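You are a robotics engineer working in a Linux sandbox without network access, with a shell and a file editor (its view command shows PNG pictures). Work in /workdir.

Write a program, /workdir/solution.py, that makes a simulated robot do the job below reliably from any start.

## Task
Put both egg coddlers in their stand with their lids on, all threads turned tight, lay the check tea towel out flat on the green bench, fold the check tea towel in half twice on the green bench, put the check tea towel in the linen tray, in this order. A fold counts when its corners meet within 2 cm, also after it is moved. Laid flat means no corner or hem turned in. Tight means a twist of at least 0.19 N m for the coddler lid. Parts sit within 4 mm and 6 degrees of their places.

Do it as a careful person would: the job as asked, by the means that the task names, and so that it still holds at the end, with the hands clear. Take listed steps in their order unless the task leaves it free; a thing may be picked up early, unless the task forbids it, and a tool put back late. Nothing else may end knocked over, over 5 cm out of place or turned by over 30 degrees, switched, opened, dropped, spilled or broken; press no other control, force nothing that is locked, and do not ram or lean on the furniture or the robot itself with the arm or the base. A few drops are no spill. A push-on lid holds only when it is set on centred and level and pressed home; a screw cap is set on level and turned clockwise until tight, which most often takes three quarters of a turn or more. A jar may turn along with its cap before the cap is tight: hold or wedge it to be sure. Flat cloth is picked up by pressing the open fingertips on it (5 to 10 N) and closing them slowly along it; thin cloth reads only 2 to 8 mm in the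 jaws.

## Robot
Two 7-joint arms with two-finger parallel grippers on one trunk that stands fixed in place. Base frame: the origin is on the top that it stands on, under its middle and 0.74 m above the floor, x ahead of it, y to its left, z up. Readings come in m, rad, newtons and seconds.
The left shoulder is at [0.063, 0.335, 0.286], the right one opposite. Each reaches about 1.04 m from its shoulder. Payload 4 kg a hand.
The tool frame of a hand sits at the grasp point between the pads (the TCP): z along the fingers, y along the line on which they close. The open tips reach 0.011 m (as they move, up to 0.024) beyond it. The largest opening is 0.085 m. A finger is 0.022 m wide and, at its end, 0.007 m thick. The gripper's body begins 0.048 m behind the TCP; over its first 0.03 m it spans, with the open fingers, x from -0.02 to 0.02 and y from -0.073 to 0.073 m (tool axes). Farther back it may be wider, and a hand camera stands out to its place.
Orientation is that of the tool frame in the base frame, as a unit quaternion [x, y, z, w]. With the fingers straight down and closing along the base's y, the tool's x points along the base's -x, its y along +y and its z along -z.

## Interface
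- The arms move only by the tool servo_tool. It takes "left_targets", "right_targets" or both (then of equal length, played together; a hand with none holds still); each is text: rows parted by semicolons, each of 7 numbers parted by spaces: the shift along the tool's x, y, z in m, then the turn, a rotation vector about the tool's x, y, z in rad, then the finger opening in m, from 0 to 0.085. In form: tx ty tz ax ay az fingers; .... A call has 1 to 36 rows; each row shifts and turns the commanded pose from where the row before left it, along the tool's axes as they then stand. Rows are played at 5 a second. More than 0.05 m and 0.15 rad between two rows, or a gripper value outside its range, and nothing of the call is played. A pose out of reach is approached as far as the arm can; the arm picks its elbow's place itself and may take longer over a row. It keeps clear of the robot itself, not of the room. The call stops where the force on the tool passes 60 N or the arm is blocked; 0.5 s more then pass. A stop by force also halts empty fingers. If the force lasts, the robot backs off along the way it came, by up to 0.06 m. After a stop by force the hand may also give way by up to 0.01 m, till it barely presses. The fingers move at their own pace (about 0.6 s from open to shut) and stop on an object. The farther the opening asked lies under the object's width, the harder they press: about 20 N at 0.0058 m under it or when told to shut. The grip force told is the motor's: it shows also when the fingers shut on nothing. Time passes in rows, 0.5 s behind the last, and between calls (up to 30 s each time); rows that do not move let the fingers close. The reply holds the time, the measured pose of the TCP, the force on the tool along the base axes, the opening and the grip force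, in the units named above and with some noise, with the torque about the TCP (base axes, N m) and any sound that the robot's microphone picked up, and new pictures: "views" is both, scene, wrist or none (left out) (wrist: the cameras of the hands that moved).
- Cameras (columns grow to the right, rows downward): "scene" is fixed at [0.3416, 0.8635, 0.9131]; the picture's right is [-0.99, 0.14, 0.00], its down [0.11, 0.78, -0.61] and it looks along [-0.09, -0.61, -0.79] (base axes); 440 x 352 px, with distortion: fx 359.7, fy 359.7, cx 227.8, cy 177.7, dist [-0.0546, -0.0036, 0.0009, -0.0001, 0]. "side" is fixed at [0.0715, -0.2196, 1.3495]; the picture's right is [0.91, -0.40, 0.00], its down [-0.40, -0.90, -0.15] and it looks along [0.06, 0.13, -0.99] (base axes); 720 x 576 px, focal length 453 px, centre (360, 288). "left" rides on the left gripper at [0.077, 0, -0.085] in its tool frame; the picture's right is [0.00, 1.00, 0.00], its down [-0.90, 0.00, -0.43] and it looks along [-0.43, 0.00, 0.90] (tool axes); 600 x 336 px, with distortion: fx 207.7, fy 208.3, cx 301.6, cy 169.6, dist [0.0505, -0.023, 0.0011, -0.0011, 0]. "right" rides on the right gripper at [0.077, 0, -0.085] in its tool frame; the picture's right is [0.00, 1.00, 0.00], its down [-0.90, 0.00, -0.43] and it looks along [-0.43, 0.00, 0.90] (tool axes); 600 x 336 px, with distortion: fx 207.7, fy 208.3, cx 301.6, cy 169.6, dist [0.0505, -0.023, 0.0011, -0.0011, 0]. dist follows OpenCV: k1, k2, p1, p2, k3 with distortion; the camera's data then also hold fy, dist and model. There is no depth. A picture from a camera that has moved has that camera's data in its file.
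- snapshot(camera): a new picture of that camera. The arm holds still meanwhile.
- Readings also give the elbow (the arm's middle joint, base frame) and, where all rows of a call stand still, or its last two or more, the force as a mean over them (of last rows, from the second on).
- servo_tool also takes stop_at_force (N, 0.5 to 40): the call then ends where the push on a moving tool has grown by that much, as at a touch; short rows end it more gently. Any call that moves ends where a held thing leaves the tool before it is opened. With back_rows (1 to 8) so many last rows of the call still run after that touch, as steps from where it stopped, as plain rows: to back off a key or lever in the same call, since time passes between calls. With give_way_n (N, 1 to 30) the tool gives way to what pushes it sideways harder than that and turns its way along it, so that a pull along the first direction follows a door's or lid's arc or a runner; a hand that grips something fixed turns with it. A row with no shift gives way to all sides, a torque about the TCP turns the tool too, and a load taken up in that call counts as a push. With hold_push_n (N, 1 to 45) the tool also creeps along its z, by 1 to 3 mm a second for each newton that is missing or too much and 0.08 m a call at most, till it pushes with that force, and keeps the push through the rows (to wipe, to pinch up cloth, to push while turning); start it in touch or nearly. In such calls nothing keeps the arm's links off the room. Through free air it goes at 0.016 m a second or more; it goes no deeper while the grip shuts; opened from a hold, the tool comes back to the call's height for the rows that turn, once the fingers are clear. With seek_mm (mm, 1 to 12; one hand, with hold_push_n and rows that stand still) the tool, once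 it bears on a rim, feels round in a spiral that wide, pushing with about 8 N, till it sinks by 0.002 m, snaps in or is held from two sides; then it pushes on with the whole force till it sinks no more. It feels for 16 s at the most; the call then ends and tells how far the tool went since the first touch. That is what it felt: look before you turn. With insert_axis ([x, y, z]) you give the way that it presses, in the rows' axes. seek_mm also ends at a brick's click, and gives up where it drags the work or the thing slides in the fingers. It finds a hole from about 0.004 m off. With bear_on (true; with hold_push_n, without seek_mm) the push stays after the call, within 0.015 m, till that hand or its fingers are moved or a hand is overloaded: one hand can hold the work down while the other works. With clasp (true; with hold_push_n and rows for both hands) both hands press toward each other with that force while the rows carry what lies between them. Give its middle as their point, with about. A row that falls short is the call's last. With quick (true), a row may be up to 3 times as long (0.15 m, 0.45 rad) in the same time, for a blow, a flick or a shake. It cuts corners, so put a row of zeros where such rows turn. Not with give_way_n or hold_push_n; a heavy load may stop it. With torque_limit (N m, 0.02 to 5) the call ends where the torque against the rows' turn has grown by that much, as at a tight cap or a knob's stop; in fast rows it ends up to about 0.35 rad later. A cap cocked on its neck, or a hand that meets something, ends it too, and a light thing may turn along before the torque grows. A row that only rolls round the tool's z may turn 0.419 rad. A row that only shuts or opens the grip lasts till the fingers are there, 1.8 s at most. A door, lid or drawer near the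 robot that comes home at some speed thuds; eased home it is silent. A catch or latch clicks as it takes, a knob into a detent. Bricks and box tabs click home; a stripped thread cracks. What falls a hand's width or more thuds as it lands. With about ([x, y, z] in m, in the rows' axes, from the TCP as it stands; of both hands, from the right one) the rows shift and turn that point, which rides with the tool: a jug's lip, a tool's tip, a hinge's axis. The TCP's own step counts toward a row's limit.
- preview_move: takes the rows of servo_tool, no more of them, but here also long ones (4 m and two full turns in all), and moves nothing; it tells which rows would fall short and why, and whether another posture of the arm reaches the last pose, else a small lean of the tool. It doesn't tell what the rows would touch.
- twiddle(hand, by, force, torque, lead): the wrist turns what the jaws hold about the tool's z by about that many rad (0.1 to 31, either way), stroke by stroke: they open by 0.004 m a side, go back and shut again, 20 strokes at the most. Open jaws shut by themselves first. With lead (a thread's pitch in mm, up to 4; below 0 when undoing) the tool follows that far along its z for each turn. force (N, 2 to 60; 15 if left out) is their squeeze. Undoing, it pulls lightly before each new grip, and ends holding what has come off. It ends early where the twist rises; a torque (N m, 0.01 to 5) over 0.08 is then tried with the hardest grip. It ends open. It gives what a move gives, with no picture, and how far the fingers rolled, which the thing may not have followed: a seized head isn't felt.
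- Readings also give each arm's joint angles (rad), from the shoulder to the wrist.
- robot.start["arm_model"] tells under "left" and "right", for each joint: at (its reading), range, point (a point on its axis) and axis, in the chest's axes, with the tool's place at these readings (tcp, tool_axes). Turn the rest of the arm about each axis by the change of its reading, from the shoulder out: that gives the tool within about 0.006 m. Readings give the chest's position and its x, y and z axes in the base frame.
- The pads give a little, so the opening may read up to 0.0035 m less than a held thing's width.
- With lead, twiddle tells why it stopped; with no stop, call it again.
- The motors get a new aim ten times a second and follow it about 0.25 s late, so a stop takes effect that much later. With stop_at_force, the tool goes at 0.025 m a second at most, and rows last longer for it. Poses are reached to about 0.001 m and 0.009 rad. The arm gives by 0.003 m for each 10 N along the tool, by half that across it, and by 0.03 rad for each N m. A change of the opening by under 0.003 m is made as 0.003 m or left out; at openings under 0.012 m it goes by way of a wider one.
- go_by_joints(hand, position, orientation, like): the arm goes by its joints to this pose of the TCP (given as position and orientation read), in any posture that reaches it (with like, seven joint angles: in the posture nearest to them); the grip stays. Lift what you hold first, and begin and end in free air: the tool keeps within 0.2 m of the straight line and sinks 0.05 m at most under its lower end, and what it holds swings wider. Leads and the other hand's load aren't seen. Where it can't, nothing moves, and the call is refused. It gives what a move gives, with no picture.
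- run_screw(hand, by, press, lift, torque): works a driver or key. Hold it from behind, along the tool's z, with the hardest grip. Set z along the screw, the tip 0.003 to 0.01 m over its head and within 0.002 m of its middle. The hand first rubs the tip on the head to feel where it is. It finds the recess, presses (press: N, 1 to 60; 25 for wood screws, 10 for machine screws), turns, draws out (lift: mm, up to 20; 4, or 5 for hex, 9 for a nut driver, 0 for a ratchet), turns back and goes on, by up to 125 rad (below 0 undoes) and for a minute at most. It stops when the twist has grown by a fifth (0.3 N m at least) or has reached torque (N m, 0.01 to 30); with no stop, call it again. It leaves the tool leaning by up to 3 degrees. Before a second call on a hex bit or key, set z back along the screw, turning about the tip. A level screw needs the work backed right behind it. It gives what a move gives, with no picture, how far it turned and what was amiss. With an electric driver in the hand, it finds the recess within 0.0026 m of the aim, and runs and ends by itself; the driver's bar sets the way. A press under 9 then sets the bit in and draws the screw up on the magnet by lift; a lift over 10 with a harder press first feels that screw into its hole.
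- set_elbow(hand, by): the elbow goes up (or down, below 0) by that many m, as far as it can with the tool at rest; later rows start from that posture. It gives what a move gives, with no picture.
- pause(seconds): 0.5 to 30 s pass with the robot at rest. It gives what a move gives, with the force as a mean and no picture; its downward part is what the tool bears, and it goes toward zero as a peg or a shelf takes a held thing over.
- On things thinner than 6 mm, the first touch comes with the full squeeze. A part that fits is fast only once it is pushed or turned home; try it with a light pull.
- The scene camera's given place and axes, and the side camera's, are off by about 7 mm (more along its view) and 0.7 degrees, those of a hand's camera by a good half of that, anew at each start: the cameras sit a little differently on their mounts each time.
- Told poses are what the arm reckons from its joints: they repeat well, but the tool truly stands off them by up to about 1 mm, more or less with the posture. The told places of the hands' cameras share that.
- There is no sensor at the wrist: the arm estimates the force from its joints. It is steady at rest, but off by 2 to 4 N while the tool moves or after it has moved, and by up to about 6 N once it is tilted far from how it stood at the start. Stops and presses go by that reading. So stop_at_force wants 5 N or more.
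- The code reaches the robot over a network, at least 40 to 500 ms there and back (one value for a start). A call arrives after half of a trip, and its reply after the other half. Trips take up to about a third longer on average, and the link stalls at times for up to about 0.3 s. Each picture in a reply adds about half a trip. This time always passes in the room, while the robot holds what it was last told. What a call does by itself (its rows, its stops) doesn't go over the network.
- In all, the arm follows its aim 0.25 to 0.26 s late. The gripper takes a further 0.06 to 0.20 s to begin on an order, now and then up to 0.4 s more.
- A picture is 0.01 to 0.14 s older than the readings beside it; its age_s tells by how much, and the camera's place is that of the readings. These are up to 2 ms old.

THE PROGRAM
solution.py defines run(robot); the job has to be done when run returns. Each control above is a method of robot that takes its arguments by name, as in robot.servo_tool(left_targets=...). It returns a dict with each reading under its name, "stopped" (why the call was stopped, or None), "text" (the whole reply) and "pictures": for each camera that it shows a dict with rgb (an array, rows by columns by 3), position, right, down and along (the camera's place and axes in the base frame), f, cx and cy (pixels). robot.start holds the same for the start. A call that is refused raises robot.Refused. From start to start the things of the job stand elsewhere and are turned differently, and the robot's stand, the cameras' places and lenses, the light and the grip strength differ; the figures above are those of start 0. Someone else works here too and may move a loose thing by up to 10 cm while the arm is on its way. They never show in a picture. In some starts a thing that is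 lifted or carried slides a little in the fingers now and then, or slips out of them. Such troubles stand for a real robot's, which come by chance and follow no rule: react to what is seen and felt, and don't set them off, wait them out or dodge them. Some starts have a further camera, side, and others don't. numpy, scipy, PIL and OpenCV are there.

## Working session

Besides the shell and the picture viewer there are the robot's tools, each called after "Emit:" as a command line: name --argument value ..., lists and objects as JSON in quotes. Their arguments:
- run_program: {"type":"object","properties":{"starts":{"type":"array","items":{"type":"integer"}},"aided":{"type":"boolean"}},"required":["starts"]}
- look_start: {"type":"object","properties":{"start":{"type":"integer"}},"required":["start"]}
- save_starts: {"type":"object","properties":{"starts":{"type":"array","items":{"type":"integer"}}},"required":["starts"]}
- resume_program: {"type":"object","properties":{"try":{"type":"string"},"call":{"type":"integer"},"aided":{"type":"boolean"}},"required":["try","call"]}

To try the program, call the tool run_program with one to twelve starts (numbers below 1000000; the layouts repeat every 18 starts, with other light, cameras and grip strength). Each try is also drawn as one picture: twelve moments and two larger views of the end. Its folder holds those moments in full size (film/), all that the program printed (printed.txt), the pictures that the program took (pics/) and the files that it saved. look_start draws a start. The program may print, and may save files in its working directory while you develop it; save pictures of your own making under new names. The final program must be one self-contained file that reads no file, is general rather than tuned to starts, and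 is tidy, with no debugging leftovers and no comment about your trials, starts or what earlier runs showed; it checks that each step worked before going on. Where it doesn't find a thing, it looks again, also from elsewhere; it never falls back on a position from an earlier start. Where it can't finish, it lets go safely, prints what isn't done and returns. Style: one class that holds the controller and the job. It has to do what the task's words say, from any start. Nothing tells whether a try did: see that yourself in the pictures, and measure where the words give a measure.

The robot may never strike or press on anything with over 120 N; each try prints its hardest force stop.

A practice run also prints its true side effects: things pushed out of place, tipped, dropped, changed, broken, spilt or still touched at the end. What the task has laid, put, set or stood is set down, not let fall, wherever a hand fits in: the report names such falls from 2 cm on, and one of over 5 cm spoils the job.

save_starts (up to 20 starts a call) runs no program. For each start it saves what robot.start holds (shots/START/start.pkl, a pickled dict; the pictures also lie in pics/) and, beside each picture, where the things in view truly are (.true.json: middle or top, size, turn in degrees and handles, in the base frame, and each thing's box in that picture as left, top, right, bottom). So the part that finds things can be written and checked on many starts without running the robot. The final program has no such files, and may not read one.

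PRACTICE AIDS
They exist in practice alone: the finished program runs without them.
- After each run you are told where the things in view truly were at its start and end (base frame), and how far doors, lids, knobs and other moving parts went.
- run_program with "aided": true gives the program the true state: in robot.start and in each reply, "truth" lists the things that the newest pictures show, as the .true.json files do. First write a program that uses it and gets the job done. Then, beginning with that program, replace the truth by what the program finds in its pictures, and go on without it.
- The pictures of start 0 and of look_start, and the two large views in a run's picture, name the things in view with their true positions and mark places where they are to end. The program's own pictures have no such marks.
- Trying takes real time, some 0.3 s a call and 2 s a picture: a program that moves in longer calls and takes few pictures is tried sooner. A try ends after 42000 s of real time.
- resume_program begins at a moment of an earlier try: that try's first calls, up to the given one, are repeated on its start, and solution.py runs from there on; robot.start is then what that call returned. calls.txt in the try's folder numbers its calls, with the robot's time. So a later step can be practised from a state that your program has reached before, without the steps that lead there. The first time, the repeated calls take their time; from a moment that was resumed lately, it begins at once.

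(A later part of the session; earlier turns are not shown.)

```bash
cd /workdir && ls && ls runs | tail -20 && wc -l src/*.py dev/*.py
```

```text
build.sh
dev
pics
runs
shots
show_starts.py
solution.py
src
start0
tile.py
view
010_start43
010_start45
010_start47
010_start48
010_start49
010_start51
011_start58
011_start61
011_start65
011_start66
011_start67
011_start69
012_start72
012_start73
012_start76
012_start80
012_start81
012_start82
012_start87
012_start90
   139 src/00_head.py
   234 src/10_motion.py
   310 src/20_camera.py
   274 src/30_coddlers.py
    83 src/40_towel.py
    93 dev/base.py
    14 dev/cam.py
    11 dev/data.py
    50 dev/devbase.py
    17 dev/e1.py
    35 dev/e2.py
    17 dev/e3.py
    36 dev/e4.py
    39 dev/e5.py
    30 dev/e6.py
    35 dev/e7.py
    41 dev/fake.py
    30 dev/fit.py
    33 dev/kin0.py
     9 dev/layouts.py
     9 dev/off.py
    35 dev/t1.py
    32 dev/t4.py
    25 dev/x1.py
    32 dev/x2.py
     3 dev/x3.py
    97 dev/x4.py
  1763 total
```

```bash
cd /workdir && cat src/00_head.py src/10_motion.py
```

```text
"""Close two egg coddlers and stand them in their stand; spread, fold and stow a tea towel.

A pose is the vector (x, y, z, yaw, tilt): the fingers always close along a level line, the hand
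camera sits on the side that yaw points to, and a positive tilt leans the fingers toward that side.
"""
import cv2
import numpy as np
from scipy import ndimage, optimize
from scipy.spatial.transform import Rotation

HANDS = ("left", "right")
OPEN = 0.085
TO_WRIST = 0.31
MAST = ((0.0, 0.0, 0.025, 2.0), (0.0, 0.0, 0.055, 0.12))   # upright cylinders: x, y, radius, top

BENCH_DEPTH = 0.68
CELL = 0.004                        # grain of the maps of the bench
SURVEY = (((0.32, 0.14, 0.33, -1.57, 0.2), (0.4, 0.3, 0.33, 0, 0.15), (0.3, 0.3, 0.33, 1.57, 0.3),
           (0.24, 0.54, 0.33, 1.57, 0.15)),
          ((0.12, 0.62, 0.25, 1.57, 0), (0.42, 0.5, 0.25, 0, 0.1), (0.42, 0.1, 0.25, 0, 0.1)),
          ((0.3, 0.5, 0.22, 0.8, -0.1), (0.28, 0.12, 0.22, -0.8, -0.1), (0.36, -0.12, 0.3, -1.57, 0.3)))

WELL, WELL_FLOOR = 0.036, 0.012     # a well's distance from the stand's middle, and its floor
LID_RESTS = 0.0525                  # height of a lid's lower edge while it rests loose on a jar
SEATED = 0.0897                     # the TCP is below this while it presses on a lid that is home
FEEL = 0.001 * np.array([(0, 0), (3, 0), (-3, 0), (0, 3), (0, -3), (6, 0), (-6, 0), (9, 0), (-9, 0)])
SWEEP = 5.4                         # turn of one screwing stroke
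BULK = {"jar": [(0.027, 0.058)], "lid": [(0.029, 0.013), (0.012, 0.035)],
        "coddler": [(0.029, 0.063), (0.012, 0.085)]}                      # radius and top
GRIPS = {"jar": (0.053, 0.028), "lid": (0.0236, 0.0155), "coddler": (0.0236, 0.065)}   # width, height of tips

LONG, SHORT = 0.4, 0.3              # the towel's sides
PINCH = 0.035                       # opening from which cloth is pinched


def wrap(angle):
    return (angle + np.pi) % (2 * np.pi) - np.pi


def heading(angle):
    return np.stack([np.cos(angle), np.sin(angle)], -1)


def bearing(vector):
    return np.arctan2(vector[..., 1], vector[..., 0])


def norm(vector):
    return np.linalg.norm(vector, axis=-1)


def tool_axes(pose):
    """The tool's x, y and z as the columns of a matrix, for one pose or an array of them."""
    c, s = np.cos(pose[..., 3]), np.sin(pose[..., 3])
    ct, st = np.cos(pose[..., 4]), np.sin(pose[..., 4])
    columns = ((ct * c, ct * s, st), (s, -c, 0 * c), (st * c, st * s, -ct))
    return np.stack([np.stack(column, -1) for column in columns], -1)


def raised(pose, by):
    return pose + np.array([0, 0, by, 0, 0])


def at_height(pose, z):
    pose = np.array(pose, float)
    pose[..., 2] = z
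    return pose


def blend(start, end, steps):
    """Evenly spaced states after start, up to end, along the last axis but one."""
    share = np.linspace(0, 1, steps + 1)[1:, None]
    return start[..., None, :] + share * (end - start)[..., None, :]


def tip_reach(gap):
    """How far the fingertips stand beyond the TCP at this opening."""
    return np.interp(gap, [0, 0.035, 0.058, OPEN], [0.027, 0.0255, 0.021, 0.012])


def hand_balls(gap):
    """Balls (x, y, z, radius) in the tool frame that cover the hand; the first two are the tips."""
    tip, half = tip_reach(gap), gap / 2
    pairs = [(0, half + 0.002, tip - 0.008, 0.008), (0, half + 0.005, tip - 0.026, 0.012),
             (0, half + 0.012, -0.035, 0.017), (0, max(half + 0.01, 0.04), -0.065, 0.021),
             (0, 0.015, -0.115, 0.04), (0.085, 0.033, -0.097, 0.022)]
    middle = [(0.08, 0, -0.097, 0.022), (0, 0, -0.07, 0.022)]
    middle += [(0, 0, -back, 0.047) for back in (0.16, 0.21, 0.26, TO_WRIST)]
    return np.array([(x, side * y, z, r) for x, y, z, r in pairs for side in (1, -1)] + middle)


def cylinder_gap(balls, cylinders):
    """Distances between balls (..., 4) and upright cylinders (n, 4), as (..., n)."""
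    across = norm(balls[..., None, :2] - cylinders[:, :2]) - cylinders[:, 2]
    above = balls[..., None, 2] - cylinders[:, 3]
    outside = np.hypot(np.maximum(across, 0), np.maximum(above, 0))
    return outside + np.minimum(np.maximum(across, above), 0) - balls[..., None, 3]


def grid(x0, x1, y0, y1, cell):
    """Places on the bench as a picture: rows run along x and columns along y."""
    return np.stack(np.meshgrid(np.arange(x0, x1, cell), np.arange(y0, y1, cell), indexing="ij"), -1)


def sample(image, pixels):
    return cv2.remap(image, pixels, None, cv2.INTER_LINEAR)


def largest(mask, weights=1):
    """The connected part of a mask that holds the most weight."""
    labels, count = ndimage.label(mask)
    sums = ndimage.sum_labels(mask * weights, labels, np.arange(count + 1))
    return (labels == np.argmax(sums)) & mask


def summit(values):
    """Row and column of the highest value, to a fraction, and that value (0 if it lies on the edge)."""
    row, column = np.unravel_index(np.argmax(values), values.shape)
    if not (0 < row < values.shape[0] - 1 and 0 < column < values.shape[1] - 1):
        return np.array([row, column], float), 0.0
    lines = np.array([values[row - 1:row + 2, column], values[row, column - 1:column + 2]])
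    return [row, column] + lines @ (-0.5, 0, 0.5) / (lines @ (-1, 2, -1) + 1e-9), values[row, column]


def body(*rings, core=(0, 0)):
    """Points of a convex body: level rings (radius, height), drawn out round a core of these half sizes."""
    out = heading((np.arange(32) + 0.5) * np.pi / 16)
    return np.vstack([np.c_[radius * out + np.sign(out) * core, np.full(32, z)] for radius, z in rings])


SHAPES = {"jar": body((0.0268, 0.02), (0.0268, 0.046), (0.0244, 0.0562)),
          "lid": body((0.028, 0.011), (0.0095, 0.0335)),
          "coddler": body((0.0268, 0.02), (0.0268, 0.046), (0.028, 0.061), (0.0095, 0.0835)),
          "stand": body((0.0305, 0.001), (0.0305, 0.0105), core=(0.0405, 0.005)),
          "tray": body((0.013, 0.001), (0.013, 0.027), core=(0.126, 0.095))}
LOOKS = {"jar": ("grey", 0.046), "lid": ("grey", 0.011), "coddler": ("grey", 0.058),
         "stand": ("brown", 0.01), "tray": ("tan", 0.025)}   # the layer that shows a thing, height of its outline


class Job:
    """The controller of the two arms, and the job that they do."""

    def __init__(self, robot):
        self.robot = robot
        self.now = dict(robot.start)
        self.grip = {hand: OPEN for hand in HANDS}
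        chest = np.array(self.now["chest position"])
        self.arms = {}
        for hand in HANDS:
            arm = {key: np.array(value, float) for key, value in robot.start["arm_model"][hand].items()}
            arm["point"] += chest
            arm["tcp"] += chest
            arm["axis"] /= norm(arm["axis"])[:, None]
            arm["tool_axes"] = Rotation.from_matrix(arm["tool_axes"].T).as_matrix()
            self.arms[hand] = arm
        self.base = {hand: self.arms[hand]["point"][0, :2] for hand in HANDS}
        self.mount = {hand: np.zeros(6) for hand in HANDS}
        self.bench = {"back": -0.1}
        self.things, self.settled, self.cloth, self.overview = [], [], np.zeros((0, 2)), []
        self.taken = None

    # ------------------------------------------------------------------ readings and rows

    def call(self, control, **arguments):
        reply = getattr(self.robot, control)(**arguments)
        self.now.update(reply)
        return reply

    def pose(self, hand):
        axes = Rotation.from_quat(self.now[hand + "_orientation"]).as_matrix()
        yaw = np.arctan2(axes[0, 1], -axes[1, 1])
        return np.r_[self.now[hand + "_position"], yaw, np.arctan2(axes[:2, 2] @ heading(yaw), -axes[2, 2])]

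    def gap(self, hand):
        return self.now[hand + "_finger_gap"]

    def play(self, paths, grips=None, **options):
        """Play one row for each pose of the hands' paths. Returns why it stopped, or None."""
        texts = {}
        for hand, path in paths.items():
            places = np.vstack([self.now[hand + "_position"], path[:, :3]])
            turns = Rotation.concatenate([Rotation.from_quat(self.now[hand + "_orientation"]),
                                          Rotation.from_matrix(tool_axes(path))])
            back = turns[:-1].inv()
            openings = np.broadcast_to((grips or {}).get(hand, self.grip[hand]), len(path))
            rows = np.c_[back.apply(np.diff(places, axis=0)), (back * turns[1:]).as_rotvec(), openings]
            texts[hand] = [" ".join(f"{value:.5f}" for value in row) for row in rows]
            self.grip[hand] = float(openings[-1])
        for first in range(0, len(path), 36):
            targets = {hand + "_targets": "; ".join(rows[first:first + 36]) for hand, rows in texts.items()}
            stopped = self.call("servo_tool", **targets, **options)["stopped"]
            if stopped:
                return stopped
        return None

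    def roll(self, hand, turns, grips, **options):
        """Rows that stay in place and only roll about the fingers or work them."""
        turns, grips = np.broadcast_arrays(turns, grips)
        self.grip[hand] = float(grips[-1])
        rows = "; ".join(f"0 0 0 0 0 {turn:.4f} {grip:.4f}" for turn, grip in zip(turns, grips))
        return self.call("servo_tool", **{hand + "_targets": rows}, **options)["stopped"]

    def fingers(self, hand, opening):
        self.roll(hand, [0], opening)
        return self.gap(hand)

    def paced(self, corners, step=0.042, ease=False):
        """Rows along the lines through the hands' corners, all hands keeping time."""
        lines = {}
        for hand, way in corners.items():
            lines[hand] = np.vstack([self.pose(hand), way])
            lines[hand][0, 3] = lines[hand][1, 3] - wrap(lines[hand][1, 3] - lines[hand][0, 3])
        moves = np.stack([np.diff(line, axis=0) for line in lines.values()])
        effort = np.maximum(norm(moves[..., :3]) / step, norm(moves[..., 3:]) / 0.135).max(0)
        clock = np.r_[0, np.cumsum(effort + 1e-6)]
        share = np.linspace(0, 1, int(clock[-1] * (1.5 if ease else 1)) + 2)[1:]
        ticks = clock[-1] * (share ** 2 * (3 - 2 * share) if ease else share)
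        return {hand: np.stack([np.interp(ticks, clock, column) for column in line.T], -1)
                for hand, line in lines.items()}

    def move(self, hand, way, grip=None, step=0.042, **options):
        """Go in straight lines through one pose or several. Returns why it stopped, or None."""
        return self.play(self.paced({hand: way}, step), None if grip is None else {hand: grip}, **options)

    def go(self, hand, way, **options):
        """A move through free air, which has to arrive."""
        stopped = self.move(hand, way, **options)
        if stopped or norm(self.pose(hand)[:3] - np.atleast_2d(way)[-1, :3]) > 0.012:
            raise RuntimeError(f"the {hand} hand did not arrive: {stopped or 'out of reach'}")

    # ------------------------------------------------------------------ planning

    def chain(self, hand, angles):
        """Joint points, joint axes, TCP and tool axes for a batch of joint angles."""
        arm = self.arms[hand]
        turn, shift = np.tile(np.eye(3), (len(angles), 1, 1)), np.zeros((len(angles), 3))
        points, axes = [], []
        for point, axis, angle in zip(arm["point"], arm["axis"], (angles - arm["at"]).T):
            points.append(turn @ point + shift)
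            axes.append(turn @ axis)
            turn = turn @ Rotation.from_rotvec(angle[:, None] * axis).as_matrix()
            shift = points[-1] - turn @ point
        return np.stack(points, 1), np.stack(axes, 1), turn @ arm["tcp"] + shift, turn @ arm["tool_axes"]

    def arm_balls(self, hand, angles, gap):
        """Balls that cover the hand, then the forearm, then the upper arm, in the base frame."""
        points, _, tcp, axes = self.chain(hand, angles)
        local = hand_balls(gap)
        centres = np.concatenate([tcp[:, None] + local[:, :3] @ axes.transpose(0, 2, 1),
                                  blend(points[:, 5], points[:, 3], 4), blend(points[:, 3], points[:, 1], 5)], 1)
        radii = np.r_[local[:, 3], [0.05] * 9]
        return np.concatenate([centres, np.broadcast_to(radii[:, None], centres.shape[:2] + (1,))], -1)

    def follow(self, hand, paths, angles=None):
        """Joint angles along a batch of paths, as the servo would find them, and what they miss by."""
        angles = np.broadcast_to(self.now[hand + "_joint angles"] if angles is None else angles, (len(paths), 7))
        course, misses, limits = [], [], self.arms[hand]["range"]
        for poses in paths.transpose(1, 0, 2):
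            for _ in range(3):
                points, axes, tcp, turned = self.chain(hand, angles)
                twist = Rotation.from_matrix(tool_axes(poses) @ turned.transpose(0, 2, 1)).as_rotvec()
                error = np.c_[poses[:, :3] - tcp, twist]
                slopes = np.concatenate([np.cross(axes, tcp[:, None] - points), axes], -1)
                square = slopes.transpose(0, 2, 1) @ slopes + 1e-4 * np.eye(6)
                ease = np.clip(angles, limits[:, 0] + 0.25, limits[:, 1] - 0.25) - angles
                rest = error[..., None] - slopes.transpose(0, 2, 1) @ ease[..., None]
                angles = angles + np.clip(ease + (slopes @ np.linalg.solve(square, rest))[..., 0], -0.4, 0.4)
            course.append(angles)
            misses.append(norm(error[:, :3]))
        return np.stack(course, 1), np.stack(misses, 1)

    def slack(self, hand, paths, gap=None, skip=(), angles=None):
        """For each path, the least room (m) that it leaves to joint limits, the robot and the things."""
        course, misses = self.follow(hand, paths, angles)
        limits = self.arms[hand]["range"]
        rooms = [0.12 * np.minimum(course - limits[:, 0], limits[:, 1] - course).min(-1),
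                 0.12 * (course[..., 3] - 0.35), 0.05 - 10 * misses]
        balls = self.arm_balls(hand, course.reshape(-1, 7), self.grip[hand] if gap is None else gap)
        balls = balls.reshape(course.shape[:2] + (-1, 4))
        other = HANDS[hand == "left"]
        fixed = np.array(MAST + ((*self.base[other], 0.05, 0.35),))
        rooms.append(cylinder_gap(balls, fixed).min((-1, -2)) - 0.012)
        rooms.append(cylinder_gap(balls[:, :, :-7], np.array([(*self.base[hand], 0.05, 0.35)])).min((-1, -2)) - 0.012)
        rooms.append((balls[..., 0] - balls[..., 3]).min(-1) - self.bench["back"] - 0.01)
        rooms.append((balls[:, :, 2:, 2] - balls[:, :, 2:, 3]).min(-1) + 0.01)
        things = [cylinder for thing in self.things if not any(thing is one for one in skip)
                  for cylinder in self.cylinders(thing)]
        if things:
            rooms.append(2 * cylinder_gap(balls, np.array(things)).min((-1, -2)))
        theirs = self.arm_balls(other, np.array([self.now[other + "_joint angles"]]), self.grip[other])[0]
        apart = norm(balls[..., None, :3] - theirs[:, :3]) - balls[..., None, 3] - theirs[:, 3]
        rooms = np.array(rooms + [apart.min((-1, -2)) - 0.012])
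        if angles is None:      # a tight spot that the arm is in already must not keep it from leaving
            rooms -= np.minimum(rooms[..., :1] - 0.01, 0) * np.linspace(1, 0, rooms.shape[-1])
        return np.min(rooms, axis=(0, 2))

    def routes(self, hand, start, goals, over):
        """Paths from start to the goals: up to the height over, round the arm's base, and down."""
        start, goals = np.broadcast_arrays(start, goals)
        ends = []
        for pose in (start, goals):
            away = pose[..., :2] - self.base[hand]
            ends.append(np.stack([norm(away), bearing(away), np.maximum(pose[..., 2], over),
                                  wrap(pose[..., 3] - bearing(away)), pose[..., 4]], -1))
        polar = np.concatenate([ends[0][..., None, :], blend(*ends, 14)], -2)
        arc = np.concatenate([self.base[hand] + polar[..., :1] * heading(polar[..., 1]), polar[..., 2:]], -1)
        arc[..., 3] += polar[..., 1]
        first, last = arc[..., 0, :], arc[..., -1, :]
        return np.concatenate([blend(at_height(first, start[..., 2]), first, 3), arc[..., 1:, :],
                               blend(last, at_height(last, goals[..., 2]), 5)], -2)

    def pick_route(self, hand, goals, over, gap=None, skip=(), merit=0.0):
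        """The best of the routes to several goals that would all do, or None if none is free."""
        start = self.pose(hand)
        paths = self.routes(hand, start, goals, over)
        room = self.slack(hand, paths, gap, skip)
        turning = norm(paths[:, -1, 3:] - paths[:, 0, 3:])
        best = np.argmax(np.minimum(room, 0.03) + np.where(room > 0, merit - 0.002 * turning, -1))
        return paths[best] if room[best] > 0 else None

    def elbow_up(self, hand, pose):
        """Joint angles that reach a pose with the elbow up."""
        azimuth = bearing(pose[:2] - self.base[hand])
        seed = [azimuth * np.sign(self.arms[hand]["axis"][0, 2]), 0.4, 0, 1.8, 0, 1.0, 0]
        return self.follow(hand, np.tile(pose, (1, 4, 1)), np.array(seed))[0][0, -1]

    def rest(self, hand):
        return np.r_[self.base[hand] + [0.32, 0], 0.33, 0, 0.15]

    def unwind(self, hand, pose):
        """Go by the joints to a pose in free air, into the posture with the elbow up."""
        self.call("go_by_joints", hand=hand, position=pose[:3].tolist(), like=self.elbow_up(hand, pose).tolist(),
                  orientation=Rotation.from_matrix(tool_axes(pose)).as_quat().tolist())

    def lift_elbow(self, hand, slump=0.01):
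        """Bring an elbow that has swung sideways, and so sunk by more than slump, back up."""
        points = self.chain(hand, np.array([self.now[hand + "_joint angles"]]))[0][0]
        line = (points[5] - points[1]) / norm(points[5] - points[1])
        out = points[3] - points[1] - line * (line @ (points[3] - points[1]))
        missing = norm(out) * norm(line[:2]) - out[2]
        if missing > slump:
            self.call("set_elbow", hand=hand, by=float(missing))

    def planned(self, hand, plan):
        """The path that plan() gives from here or, failing that, from a fresh posture."""
        self.lift_elbow(hand, 0.07)
        path = plan()
        if path is None:
            here = self.pose(hand)
            away = here[:2] - self.base[hand]
            fresh = np.r_[self.base[hand] + away * max(1, 0.32 / norm(away)), max(here[2], 0.22), bearing(away), 0]
            self.move(hand, self.routes(hand, here, fresh, 0.22))
            self.unwind(hand, fresh)
            path = plan()
        return path

    def travel(self, hand, goals, grip=None, over=0.2, needed=True):
        """Take the empty hand through the air to one of these poses, the earlier ones preferred."""
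        goals = np.atleast_2d(goals)
        if norm(self.pose(hand)[:3] - goals[0, :3]) < 0.005 and abs(wrap(self.pose(hand)[3] - goals[0, 3])) < 0.05:
            return True
        path = self.planned(hand, lambda: self.pick_route(hand, goals, over, grip, merit=-0.003 * np.arange(len(goals))))
        if path is not None:
            self.go(hand, path, grip=grip)
        elif needed:
            raise RuntimeError(f"the {hand} hand finds no free way")
        return path is not None

    def park(self, hand):
        side = np.sign(self.base[hand][1])
        self.travel(hand, self.rest(hand) + [0, side * 0.05, 0, 0, 0], grip=OPEN)
        self.lift_elbow(hand)
```

```bash
cd /workdir && cat src/20_camera.py
```

```text
    # ------------------------------------------------------------------ cameras

    def look(self, hand):
        """A new picture from this hand's camera."""
        picture = dict(self.call("snapshot", camera=hand)["pictures"][hand])
        picture.update(hand=hand, gaps={side: self.gap(side) for side in HANDS},
                       angles={side: np.array([self.now[side + "_joint angles"]]) for side in HANDS})
        return self.develop(picture)

    def develop(self, picture):
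        """Add to a picture where the robot does not hide the view, and its colours against the bench's."""
        rgb = picture["rgb"].astype(np.float32)
        height, width = rgb.shape[:2]
        coarse = np.stack(np.meshgrid(np.arange(1.5, width, 4), np.arange(1.5, height, 4)), -1)
        origin, rays = self.rays(picture, coarse)
        balls = [self.arm_balls(side, picture["angles"][side], picture["gaps"][side])[0] for side in HANDS]
        for x, y, radius, top in MAST + tuple((*self.base[side], 0.05, 0.3) for side in HANDS):
            balls.append([(x, y, z, radius + 0.006) for z in np.arange(0.02, min(top, 0.6), radius * 0.8)])
        balls = np.vstack(balls)
        offsets = balls[:, :3] - origin
        reach = norm(offsets) ** 2 - (balls[:, 3] + 0.003) ** 2
        hidden = (rays @ offsets[reach > 0.001].T > np.sqrt(reach[reach > 0.001])).any(-1)
        hidden = np.uint8(cv2.resize(np.float32(hidden), (width, height)) > 0.2)
        dark = np.uint8(cv2.blur(rgb.max(-1), (3, 3)) < 0.45 * np.percentile(rgb[..., 1], 75))
        hidden = cv2.dilate(hidden | dark & cv2.dilate(hidden, np.ones((41, 41))), np.ones((5, 5))) > 0
        level = np.log(cv2.GaussianBlur(rgb, (0, 0), 0.6) + 8)
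        tint = level[..., ::2] - level[..., 1:2]
        clear = tint[~hidden][::5]
        green = np.median(clear[clear @ (0.6, 0.4) < np.percentile(clear @ (0.6, 0.4), 12)], axis=0)
        for _ in range(3):
            green = np.median(clear[norm(clear - green) < 0.09], axis=0)
        tint -= green
        pale, warm = tint @ np.float32([0.6, 0.8]), tint @ np.float32([0.8, -0.6])
        picture.update(seen=np.float32(~hidden), light=level[..., 1], pale=pale, warm=warm,
                       grey=np.clip(pale / 0.2, 0, 1) * np.clip((0.4 - warm) / 0.2, 0, 1),
                       brown=np.clip(warm / 0.7, 0, 1), tan=np.clip((warm - 0.5 * pale) / 0.3, 0, 1))
        return picture

    def camera(self, picture):
        """The camera's place and axes, with the error of its mount taken out."""
        axes = np.array([picture["right"], picture["down"], picture["along"]]).T
        mount = self.mount[picture["hand"]]
        return picture["position"] + axes @ mount[:3], axes @ Rotation.from_rotvec(mount[3:]).as_matrix()

    def project(self, picture, points):
        """Pixels of points in the base frame; far outside the picture for what it cannot show."""
        origin, axes = self.camera(picture)
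        local = (points - origin) @ axes
        x, y = np.moveaxis(local[..., :2] / np.maximum(local[..., 2:], 1e-3), -1, 0)
        k1, k2, p1, p2, k3 = picture.get("dist", [0] * 5)
        r2 = x * x + y * y
        bulge = 1 + r2 * (k1 + r2 * (k2 + r2 * k3))
        u = picture["cx"] + picture["f"] * (x * bulge + 2 * p1 * x * y + p2 * (r2 + 2 * x * x))
        v = picture["cy"] + picture.get("fy", picture["f"]) * (y * bulge + p1 * (r2 + 2 * y * y) + 2 * p2 * x * y)
        return np.where(r2[..., None] < 2.6, np.stack([u, v], -1), -99).astype(np.float32)

    def rays(self, picture, pixels):
        """The camera's place, and the unit directions in which these pixels look."""
        lens = np.array([[picture["f"], 0, picture["cx"]], [0, picture.get("fy", picture["f"]), picture["cy"]],
                         [0, 0, 1]])
        flat = cv2.undistortPoints(np.float64(pixels).reshape(-1, 1, 2), lens, np.float64(picture.get("dist", [0] * 5)))
        origin, axes = self.camera(picture)
        rays = np.c_[flat[:, 0], np.ones(len(flat))] @ axes.T
        return origin, (rays / norm(rays)[:, None]).reshape(pixels.shape[:-1] + (3,))

    def from_above(self, picture, places, z, *layers):
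        """Whether each of a grid of places at height z is in view, and the named layers there."""
        pixels = self.project(picture, np.dstack([places, np.full(places.shape[:2], z)]))
        return [sample(picture["seen"], pixels) > 0.99] + [sample(picture[layer], pixels) for layer in layers]

    def calibrate(self, pictures):
        """Find the error of a hand camera's mount from marks that several of its pictures show."""
        hand, cell, half, play = pictures[0]["hand"], 0.0015, 9, 12
        places = grid(0.1, 0.56, -0.4, 0.6, cell)
        views = [self.from_above(picture, places, 0.012, "light", "warm", "pale") for picture in pictures]
        whole = [cv2.erode(np.uint8(view[0]), np.ones((2 * half + 7,) * 2)) for view in views]
        views = [np.dstack(view[1:]) for view in views]
        on_bench, tracks = self.inside_bench(places) > 0.02, []
        for first, view in enumerate(views):
            matt = cv2.dilate(np.uint8((view[..., 1] > 0.12) & (view[..., 2] > 0.17) & on_bench), np.ones((9, 9)))
            marks = cv2.goodFeaturesToTrack(view[..., 0].copy(), 60, 0.02, 7, mask=whole[first] & matt, blockSize=5)
            for column, row in np.int32([] if marks is None else marks[:, 0]):
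                patch = view[row - half:row + half + 1, column - half:column + half + 1]
                track = np.full((len(views), 2), np.nan)
                for index, other in enumerate(views):
                    reach = half + play
                    if min(row, column) < reach or not whole[index][row, column]:
                        continue
                    window = other[row - reach:row + reach + 1, column - reach:column + reach + 1]
                    match = cv2.matchTemplate(window, patch, cv2.TM_CCOEFF_NORMED)
                    spot, score = summit(match)
                    if score > 0.8:
                        place = np.r_[places[row, column] + (spot - play) * cell, 0.012]
                        track[index] = self.project(pictures[index], place)
                if np.isfinite(track[:, 0]).sum() > 1:
                    tracks.append(track)
        if len(tracks) < 20:
            raise RuntimeError(f"the {hand} camera shows too few marks to be calibrated")
        found = np.isfinite(tracks)[..., :1]
        tracks = np.where(found, tracks, 100.0)
        spread = np.repeat([0.003, 0.005], 3)

        def misfit(mount):
            self.mount[hand] = mount * spread
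            origins, rays = zip(*(self.rays(picture, tracks[:, index]) for index, picture in enumerate(pictures)))
            origins, rays = np.array(origins), np.stack(rays, 1)
            across = (np.eye(3) - rays[..., None] * rays[..., None, :]) * found[..., None]
            points = np.linalg.solve(across.sum(1), (across @ origins[..., None]).sum(1))[:, None, :, 0]
            misses = (across @ (points - origins)[..., None])[..., 0] / norm(points - origins)[..., None]
            misses = misses[found[..., 0]].ravel() / 0.002
            return np.r_[np.sign(misses) * np.sqrt(np.log1p(misses ** 2)), 2 * mount]

        self.mount[hand] = optimize.least_squares(misfit, np.zeros(6)).x * spread

    @staticmethod
    def points(thing):
        return Rotation.from_rotvec([0, 0, thing["yaw"]]).apply(SHAPES[thing["kind"]]) + [*thing["at"], thing["z"]]

    def contrast(self, picture, thing, state, offset):
        """How sharply the picture changes from thing to bench at each seen point of its outline."""
        pixels = self.project(picture, self.points(dict(thing, at=state[:2], yaw=state[2])))
        if pixels.min() == -99:
            return np.zeros(0)
        hull = cv2.convexHull(pixels)[:, 0]
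        hull = np.vstack([hull, hull[:1]])
        along = np.r_[0, np.cumsum(norm(np.diff(hull, axis=0)))]
        rim = np.stack([np.interp(np.arange(72) / 72 * along[-1], along, line) for line in hull.T], -1)
        out = (np.roll(rim, -1, 0) - np.roll(rim, 1, 0))[:, ::-1] * [1, -1]
        sides = np.float32(rim + np.array([-offset, offset])[:, None, None] * out / (norm(out)[:, None] + 1e-9))
        inside, outside = sample(picture[LOOKS[thing["kind"]][0]], sides)
        return (inside - outside)[sample(picture["seen"], sides).min(0) > 0.99]

    def fit(self, thing, pictures, reach=0.006):
        """Move a thing's outline to where it fits the pictures best. Returns how well it does, up to 1."""
        free = 3 if thing["kind"] in ("stand", "tray") else 2
        state = np.r_[thing["at"], thing["yaw"]]
        scale = np.array([1, 1, 12])[:free]

        def edges(values, offset):
            return np.concatenate([self.contrast(picture, thing, np.r_[values, state[free:]], offset)
                                   for picture in pictures])

        for offset, step in ((4, reach), (1.6, 0.002)):
            simplex = state[:free] + np.vstack([np.zeros(free), step * np.diag(scale)])
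            state[:free] = optimize.minimize(lambda values: -np.sum(edges(values, offset)), state[:free],
                                             method="Nelder-Mead",
                                             options=dict(initial_simplex=simplex, xatol=1e-4, fatol=1)).x
        thing.update(at=state[:2].copy(), yaw=state[2])
        found = edges(state[:free], 2.5)
        return found.sum() / max(len(found), 50)

    # ------------------------------------------------------------------ finding things

    def mosaic(self, pictures, places, z, layer):
        """The mean of a layer over the pictures that show each place, and how many do."""
        seen, values = np.array([self.from_above(picture, places, z, layer) for picture in pictures]).swapaxes(0, 1)
        return (seen * values).sum(0) / np.maximum(seen.sum(0), 1), seen.sum(0)

    def measure_bench(self, pictures):
        places = grid(0.26, 0.7, -0.8, 0.9, CELL)
        pale, count = self.mosaic(pictures, places, 0, "pale")
        bare = (np.hypot(pale, self.mosaic(pictures, places, 0, "warm")[0]) < 0.11) & (count > 0)
        bare = ndimage.binary_opening(bare, np.ones((9, 9)))
        front, ys = places[bare.sum(1) > 60, 0, 0].max() - 0.007, places[0, bare.any(0), 1]
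        self.bench = {"back": front - BENCH_DEPTH, "front": front, "right": ys.min() + 0.008, "left": ys.max() - 0.008}

    def inside_bench(self, places):
        """How far these places lie inside the bench's edges."""
        x, y = places[..., 0], places[..., 1]
        return np.min([x - self.bench["back"], self.bench["front"] - x,
                       y - self.bench["right"], self.bench["left"] - y], axis=0)

    def search(self, kind, pictures, most):
        """Up to this many things of a kind that the pictures may show, each with its score."""
        places = grid(-0.3, 0.7, -0.8, 0.9, CELL)
        layer, z = LOOKS[kind]
        evidence = np.float32(self.mosaic(pictures, places, z, layer)[0] * (self.inside_bench(places) > 0.005))
        yaws = np.arange(0, np.pi, np.pi / 24) if kind in ("stand", "tray") else [0.0]
        half = int(norm(SHAPES[kind][:, :2]).max() / CELL) + 6
        responses = []
        for yaw in yaws:
            inside = np.zeros((2 * half + 1,) * 2, np.uint8)
            outline = self.points(dict(kind=kind, at=(0, 0), z=0, yaw=yaw))[:, 1::-1] / CELL + half
            cv2.fillConvexPoly(inside, cv2.convexHull(np.int32(outline.round())), 1)
            ring = cv2.dilate(inside, np.ones((9, 9))) - cv2.dilate(inside, np.ones((3, 3)))
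            responses.append(cv2.filter2D(evidence, -1, inside / inside.sum() - ring / ring.sum()))
        response, best_yaw = np.max(responses, axis=0), np.argmax(responses, axis=0)
        found = []
        while len(found) < most and response.max() > 0.12:
            index = np.unravel_index(np.argmax(response), response.shape)
            response[norm(places - places[index]) < 0.04] = 0
            thing = dict(kind=kind, at=places[index], z=0.0, yaw=yaws[best_yaw[index]])
            if kind in ("jar", "coddler") and any(norm(thing["at"] - well) < 0.02 for well in self.wells()):
                thing["z"] = WELL_FLOOR
            self.fit(thing, pictures)
            thing["score"] = self.likeness(thing, pictures)
            found.append(thing)
        return found

    def likeness(self, thing, pictures):
        """High where the outline shows nearly all round. A dark middle is a jar's mouth, and no lid."""
        state = np.r_[thing["at"], thing["yaw"]]
        edges = np.concatenate([self.contrast(picture, thing, state, 2.5) for picture in pictures])
        if len(edges) < 20:
            return 0.0
        score = (edges.mean() + np.percentile(edges, 25)) / 2 * min(1, len(edges) / 72)
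        if thing["kind"] in ("lid", "coddler"):
            top = body((0.012, BULK[thing["kind"]][0][1]), (0.055, 0)).reshape(2, -1, 3) + [*thing["at"], thing["z"]]
            shades = []
            for picture in pictures:
                pixels = self.project(picture, top)
                if sample(picture["seen"], pixels).mean() > 0.85:
                    shades.append(np.diff(np.median(sample(picture["light"], pixels), axis=1))[0])
            score -= 0.5 * max(0, np.mean(shades or [0]) - 0.3)
        return score

    def cloth_map(self, pictures, places):
        """Where the towel lies: the largest pale patch with red marks on it."""
        pale, warm = (self.mosaic(pictures, places, 0.008, layer)[0] for layer in ("pale", "warm"))
        patches = ndimage.binary_opening((pale > 0.08) & (warm < pale + 0.12) & (self.inside_bench(places) > 0.005),
                                         iterations=round(0.012 / (places[1, 0, 0] - places[0, 0, 0])))
        return ndimage.binary_fill_holes(largest(patches, (pale > 0.15) & (warm > 0.08)))

    def sort_out(self, pictures):
        """Tell from the pictures where the stand, the tray, the towel and the coddlers' parts are."""
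        places = grid(-0.3, 0.7, -0.8, 0.9, CELL)
        cloth = self.cloth_map(pictures, places)
        self.cloth = places[::2, ::2][cloth[::2, ::2]]
        self.things = self.settled + [thing for kind in ("tray", "stand")[:1 if self.settled else 2]
                                      for thing in self.search(kind, pictures, 1) if thing["score"] > 0.15]
        guesses = [thing for kind in ("jar", "lid", "coddler") for thing in self.search(kind, pictures, 7)]
        small = []
        for thing in sorted(guesses, key=lambda thing: -thing["score"]):
            if thing["score"] > 0.18 and all(norm(thing["at"] - one["at"]) > 0.045 for one in small + self.settled):
                small.append(thing)
        self.things += [thing for thing in small if thing["kind"] != "lid"][:2 - len(self.find("coddler"))]
        self.things += [thing for thing in small if thing["kind"] == "lid"][:len(self.find("jar"))]

    def find(self, kind):
        return [thing for thing in self.things if thing["kind"] == kind]

    def wells(self):
        return [stand["at"] + side * WELL * heading(stand["yaw"]) for stand in self.find("stand") for side in (-1, 1)]

    def all_found(self):
        closed = len(self.find("coddler"))
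        return ([len(self.find(kind)) for kind in ("stand", "tray", "jar", "lid")] == [1, 1, 2 - closed, 2 - closed]
                and len(self.cloth) > 0)

    def view_from(self, hand, poses):
        """Pictures from those of the poses that the hand can get to."""
        pictures = []
        for pose in poses:
            if self.travel(hand, np.array(pose, float), needed=False):
                pictures.append(self.look(hand))
        return pictures

    def get_ready(self):
        """Bring both arms into their working posture, and calibrate their cameras on the towel."""
        self.overview = []
        for hand in reversed(HANDS):
            self.unwind(hand, self.rest(hand))
            self.overview.append(self.look(hand))
        self.measure_bench(self.overview)
        places = grid(-0.3, 0.7, -0.8, 0.9, CELL)
        cloth = self.cloth_map(self.overview, places)
        middle = places[cloth].mean(0) if cloth.any() else np.array([0.3, 0.0])
        for hand, first in zip(reversed(HANDS), self.overview):
            outward = bearing(middle - self.base[hand])
            pictures = [first]
            for turn, tilt, aside in ((-1.5, 0.45, 0.03), (0, -0.1, -0.02), (1.5, 0.45, 0.03), (0, 0.7, 0.12)):
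                if self.travel(hand, self.viewpoints(middle, 0.2, outward + turn, tilt, aside), needed=False):
                    pictures.append(self.look(hand))
            self.calibrate(pictures)
            if hand == "right":
                self.park(hand)

    @staticmethod
    def viewpoints(place, height, yaw, tilt, short):
        """Poses of about this yaw, best first, whose TCP stays this far short of being above the place."""
        yaws = yaw + np.array([0, 0.3, -0.3, 0.6, -0.6])
        return np.c_[place - short * heading(yaws), np.full(5, height), yaws, np.full(5, tilt)]

    def survey(self):
        """Find everything on the bench, from more and more sides till nothing is missing."""
        self.park("right")
        pictures = [self.look("right")]
        for poses in SURVEY:
            pictures += self.view_from("left", poses)
            self.measure_bench(pictures + self.overview)
            self.sort_out(pictures)
            if self.all_found():
                return
        raise RuntimeError("some of the things cannot be found")

    def locate(self, thing, picture, held=None):
        """Sharpen a thing's place from a close picture. It has to be where it was thought to be."""
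        hidden = np.zeros(picture["seen"].shape, np.uint8)
        for other in self.things + [held]:
            if other and other["kind"] in BULK and norm(other["at"] - thing["at"]) > 0.02:
                hull = cv2.convexHull(self.project(picture, self.points(other)))
                if hull.min() > -99 and not (self.taken and other is self.taken[0]):
                    cv2.fillConvexPoly(hidden, np.int32(hull), 1)
        picture["seen"] *= 1 - cv2.dilate(hidden, np.ones((9, 9)))
        seen = dict(thing)
        if self.fit(seen, [picture]) < 0.15 or norm(seen["at"] - thing["at"]) > 0.012:
            self.settled = [] if thing["kind"] == "stand" else self.settled
            raise RuntimeError(f"the {thing['kind']} is not where it was")
        thing.update(seen)
```

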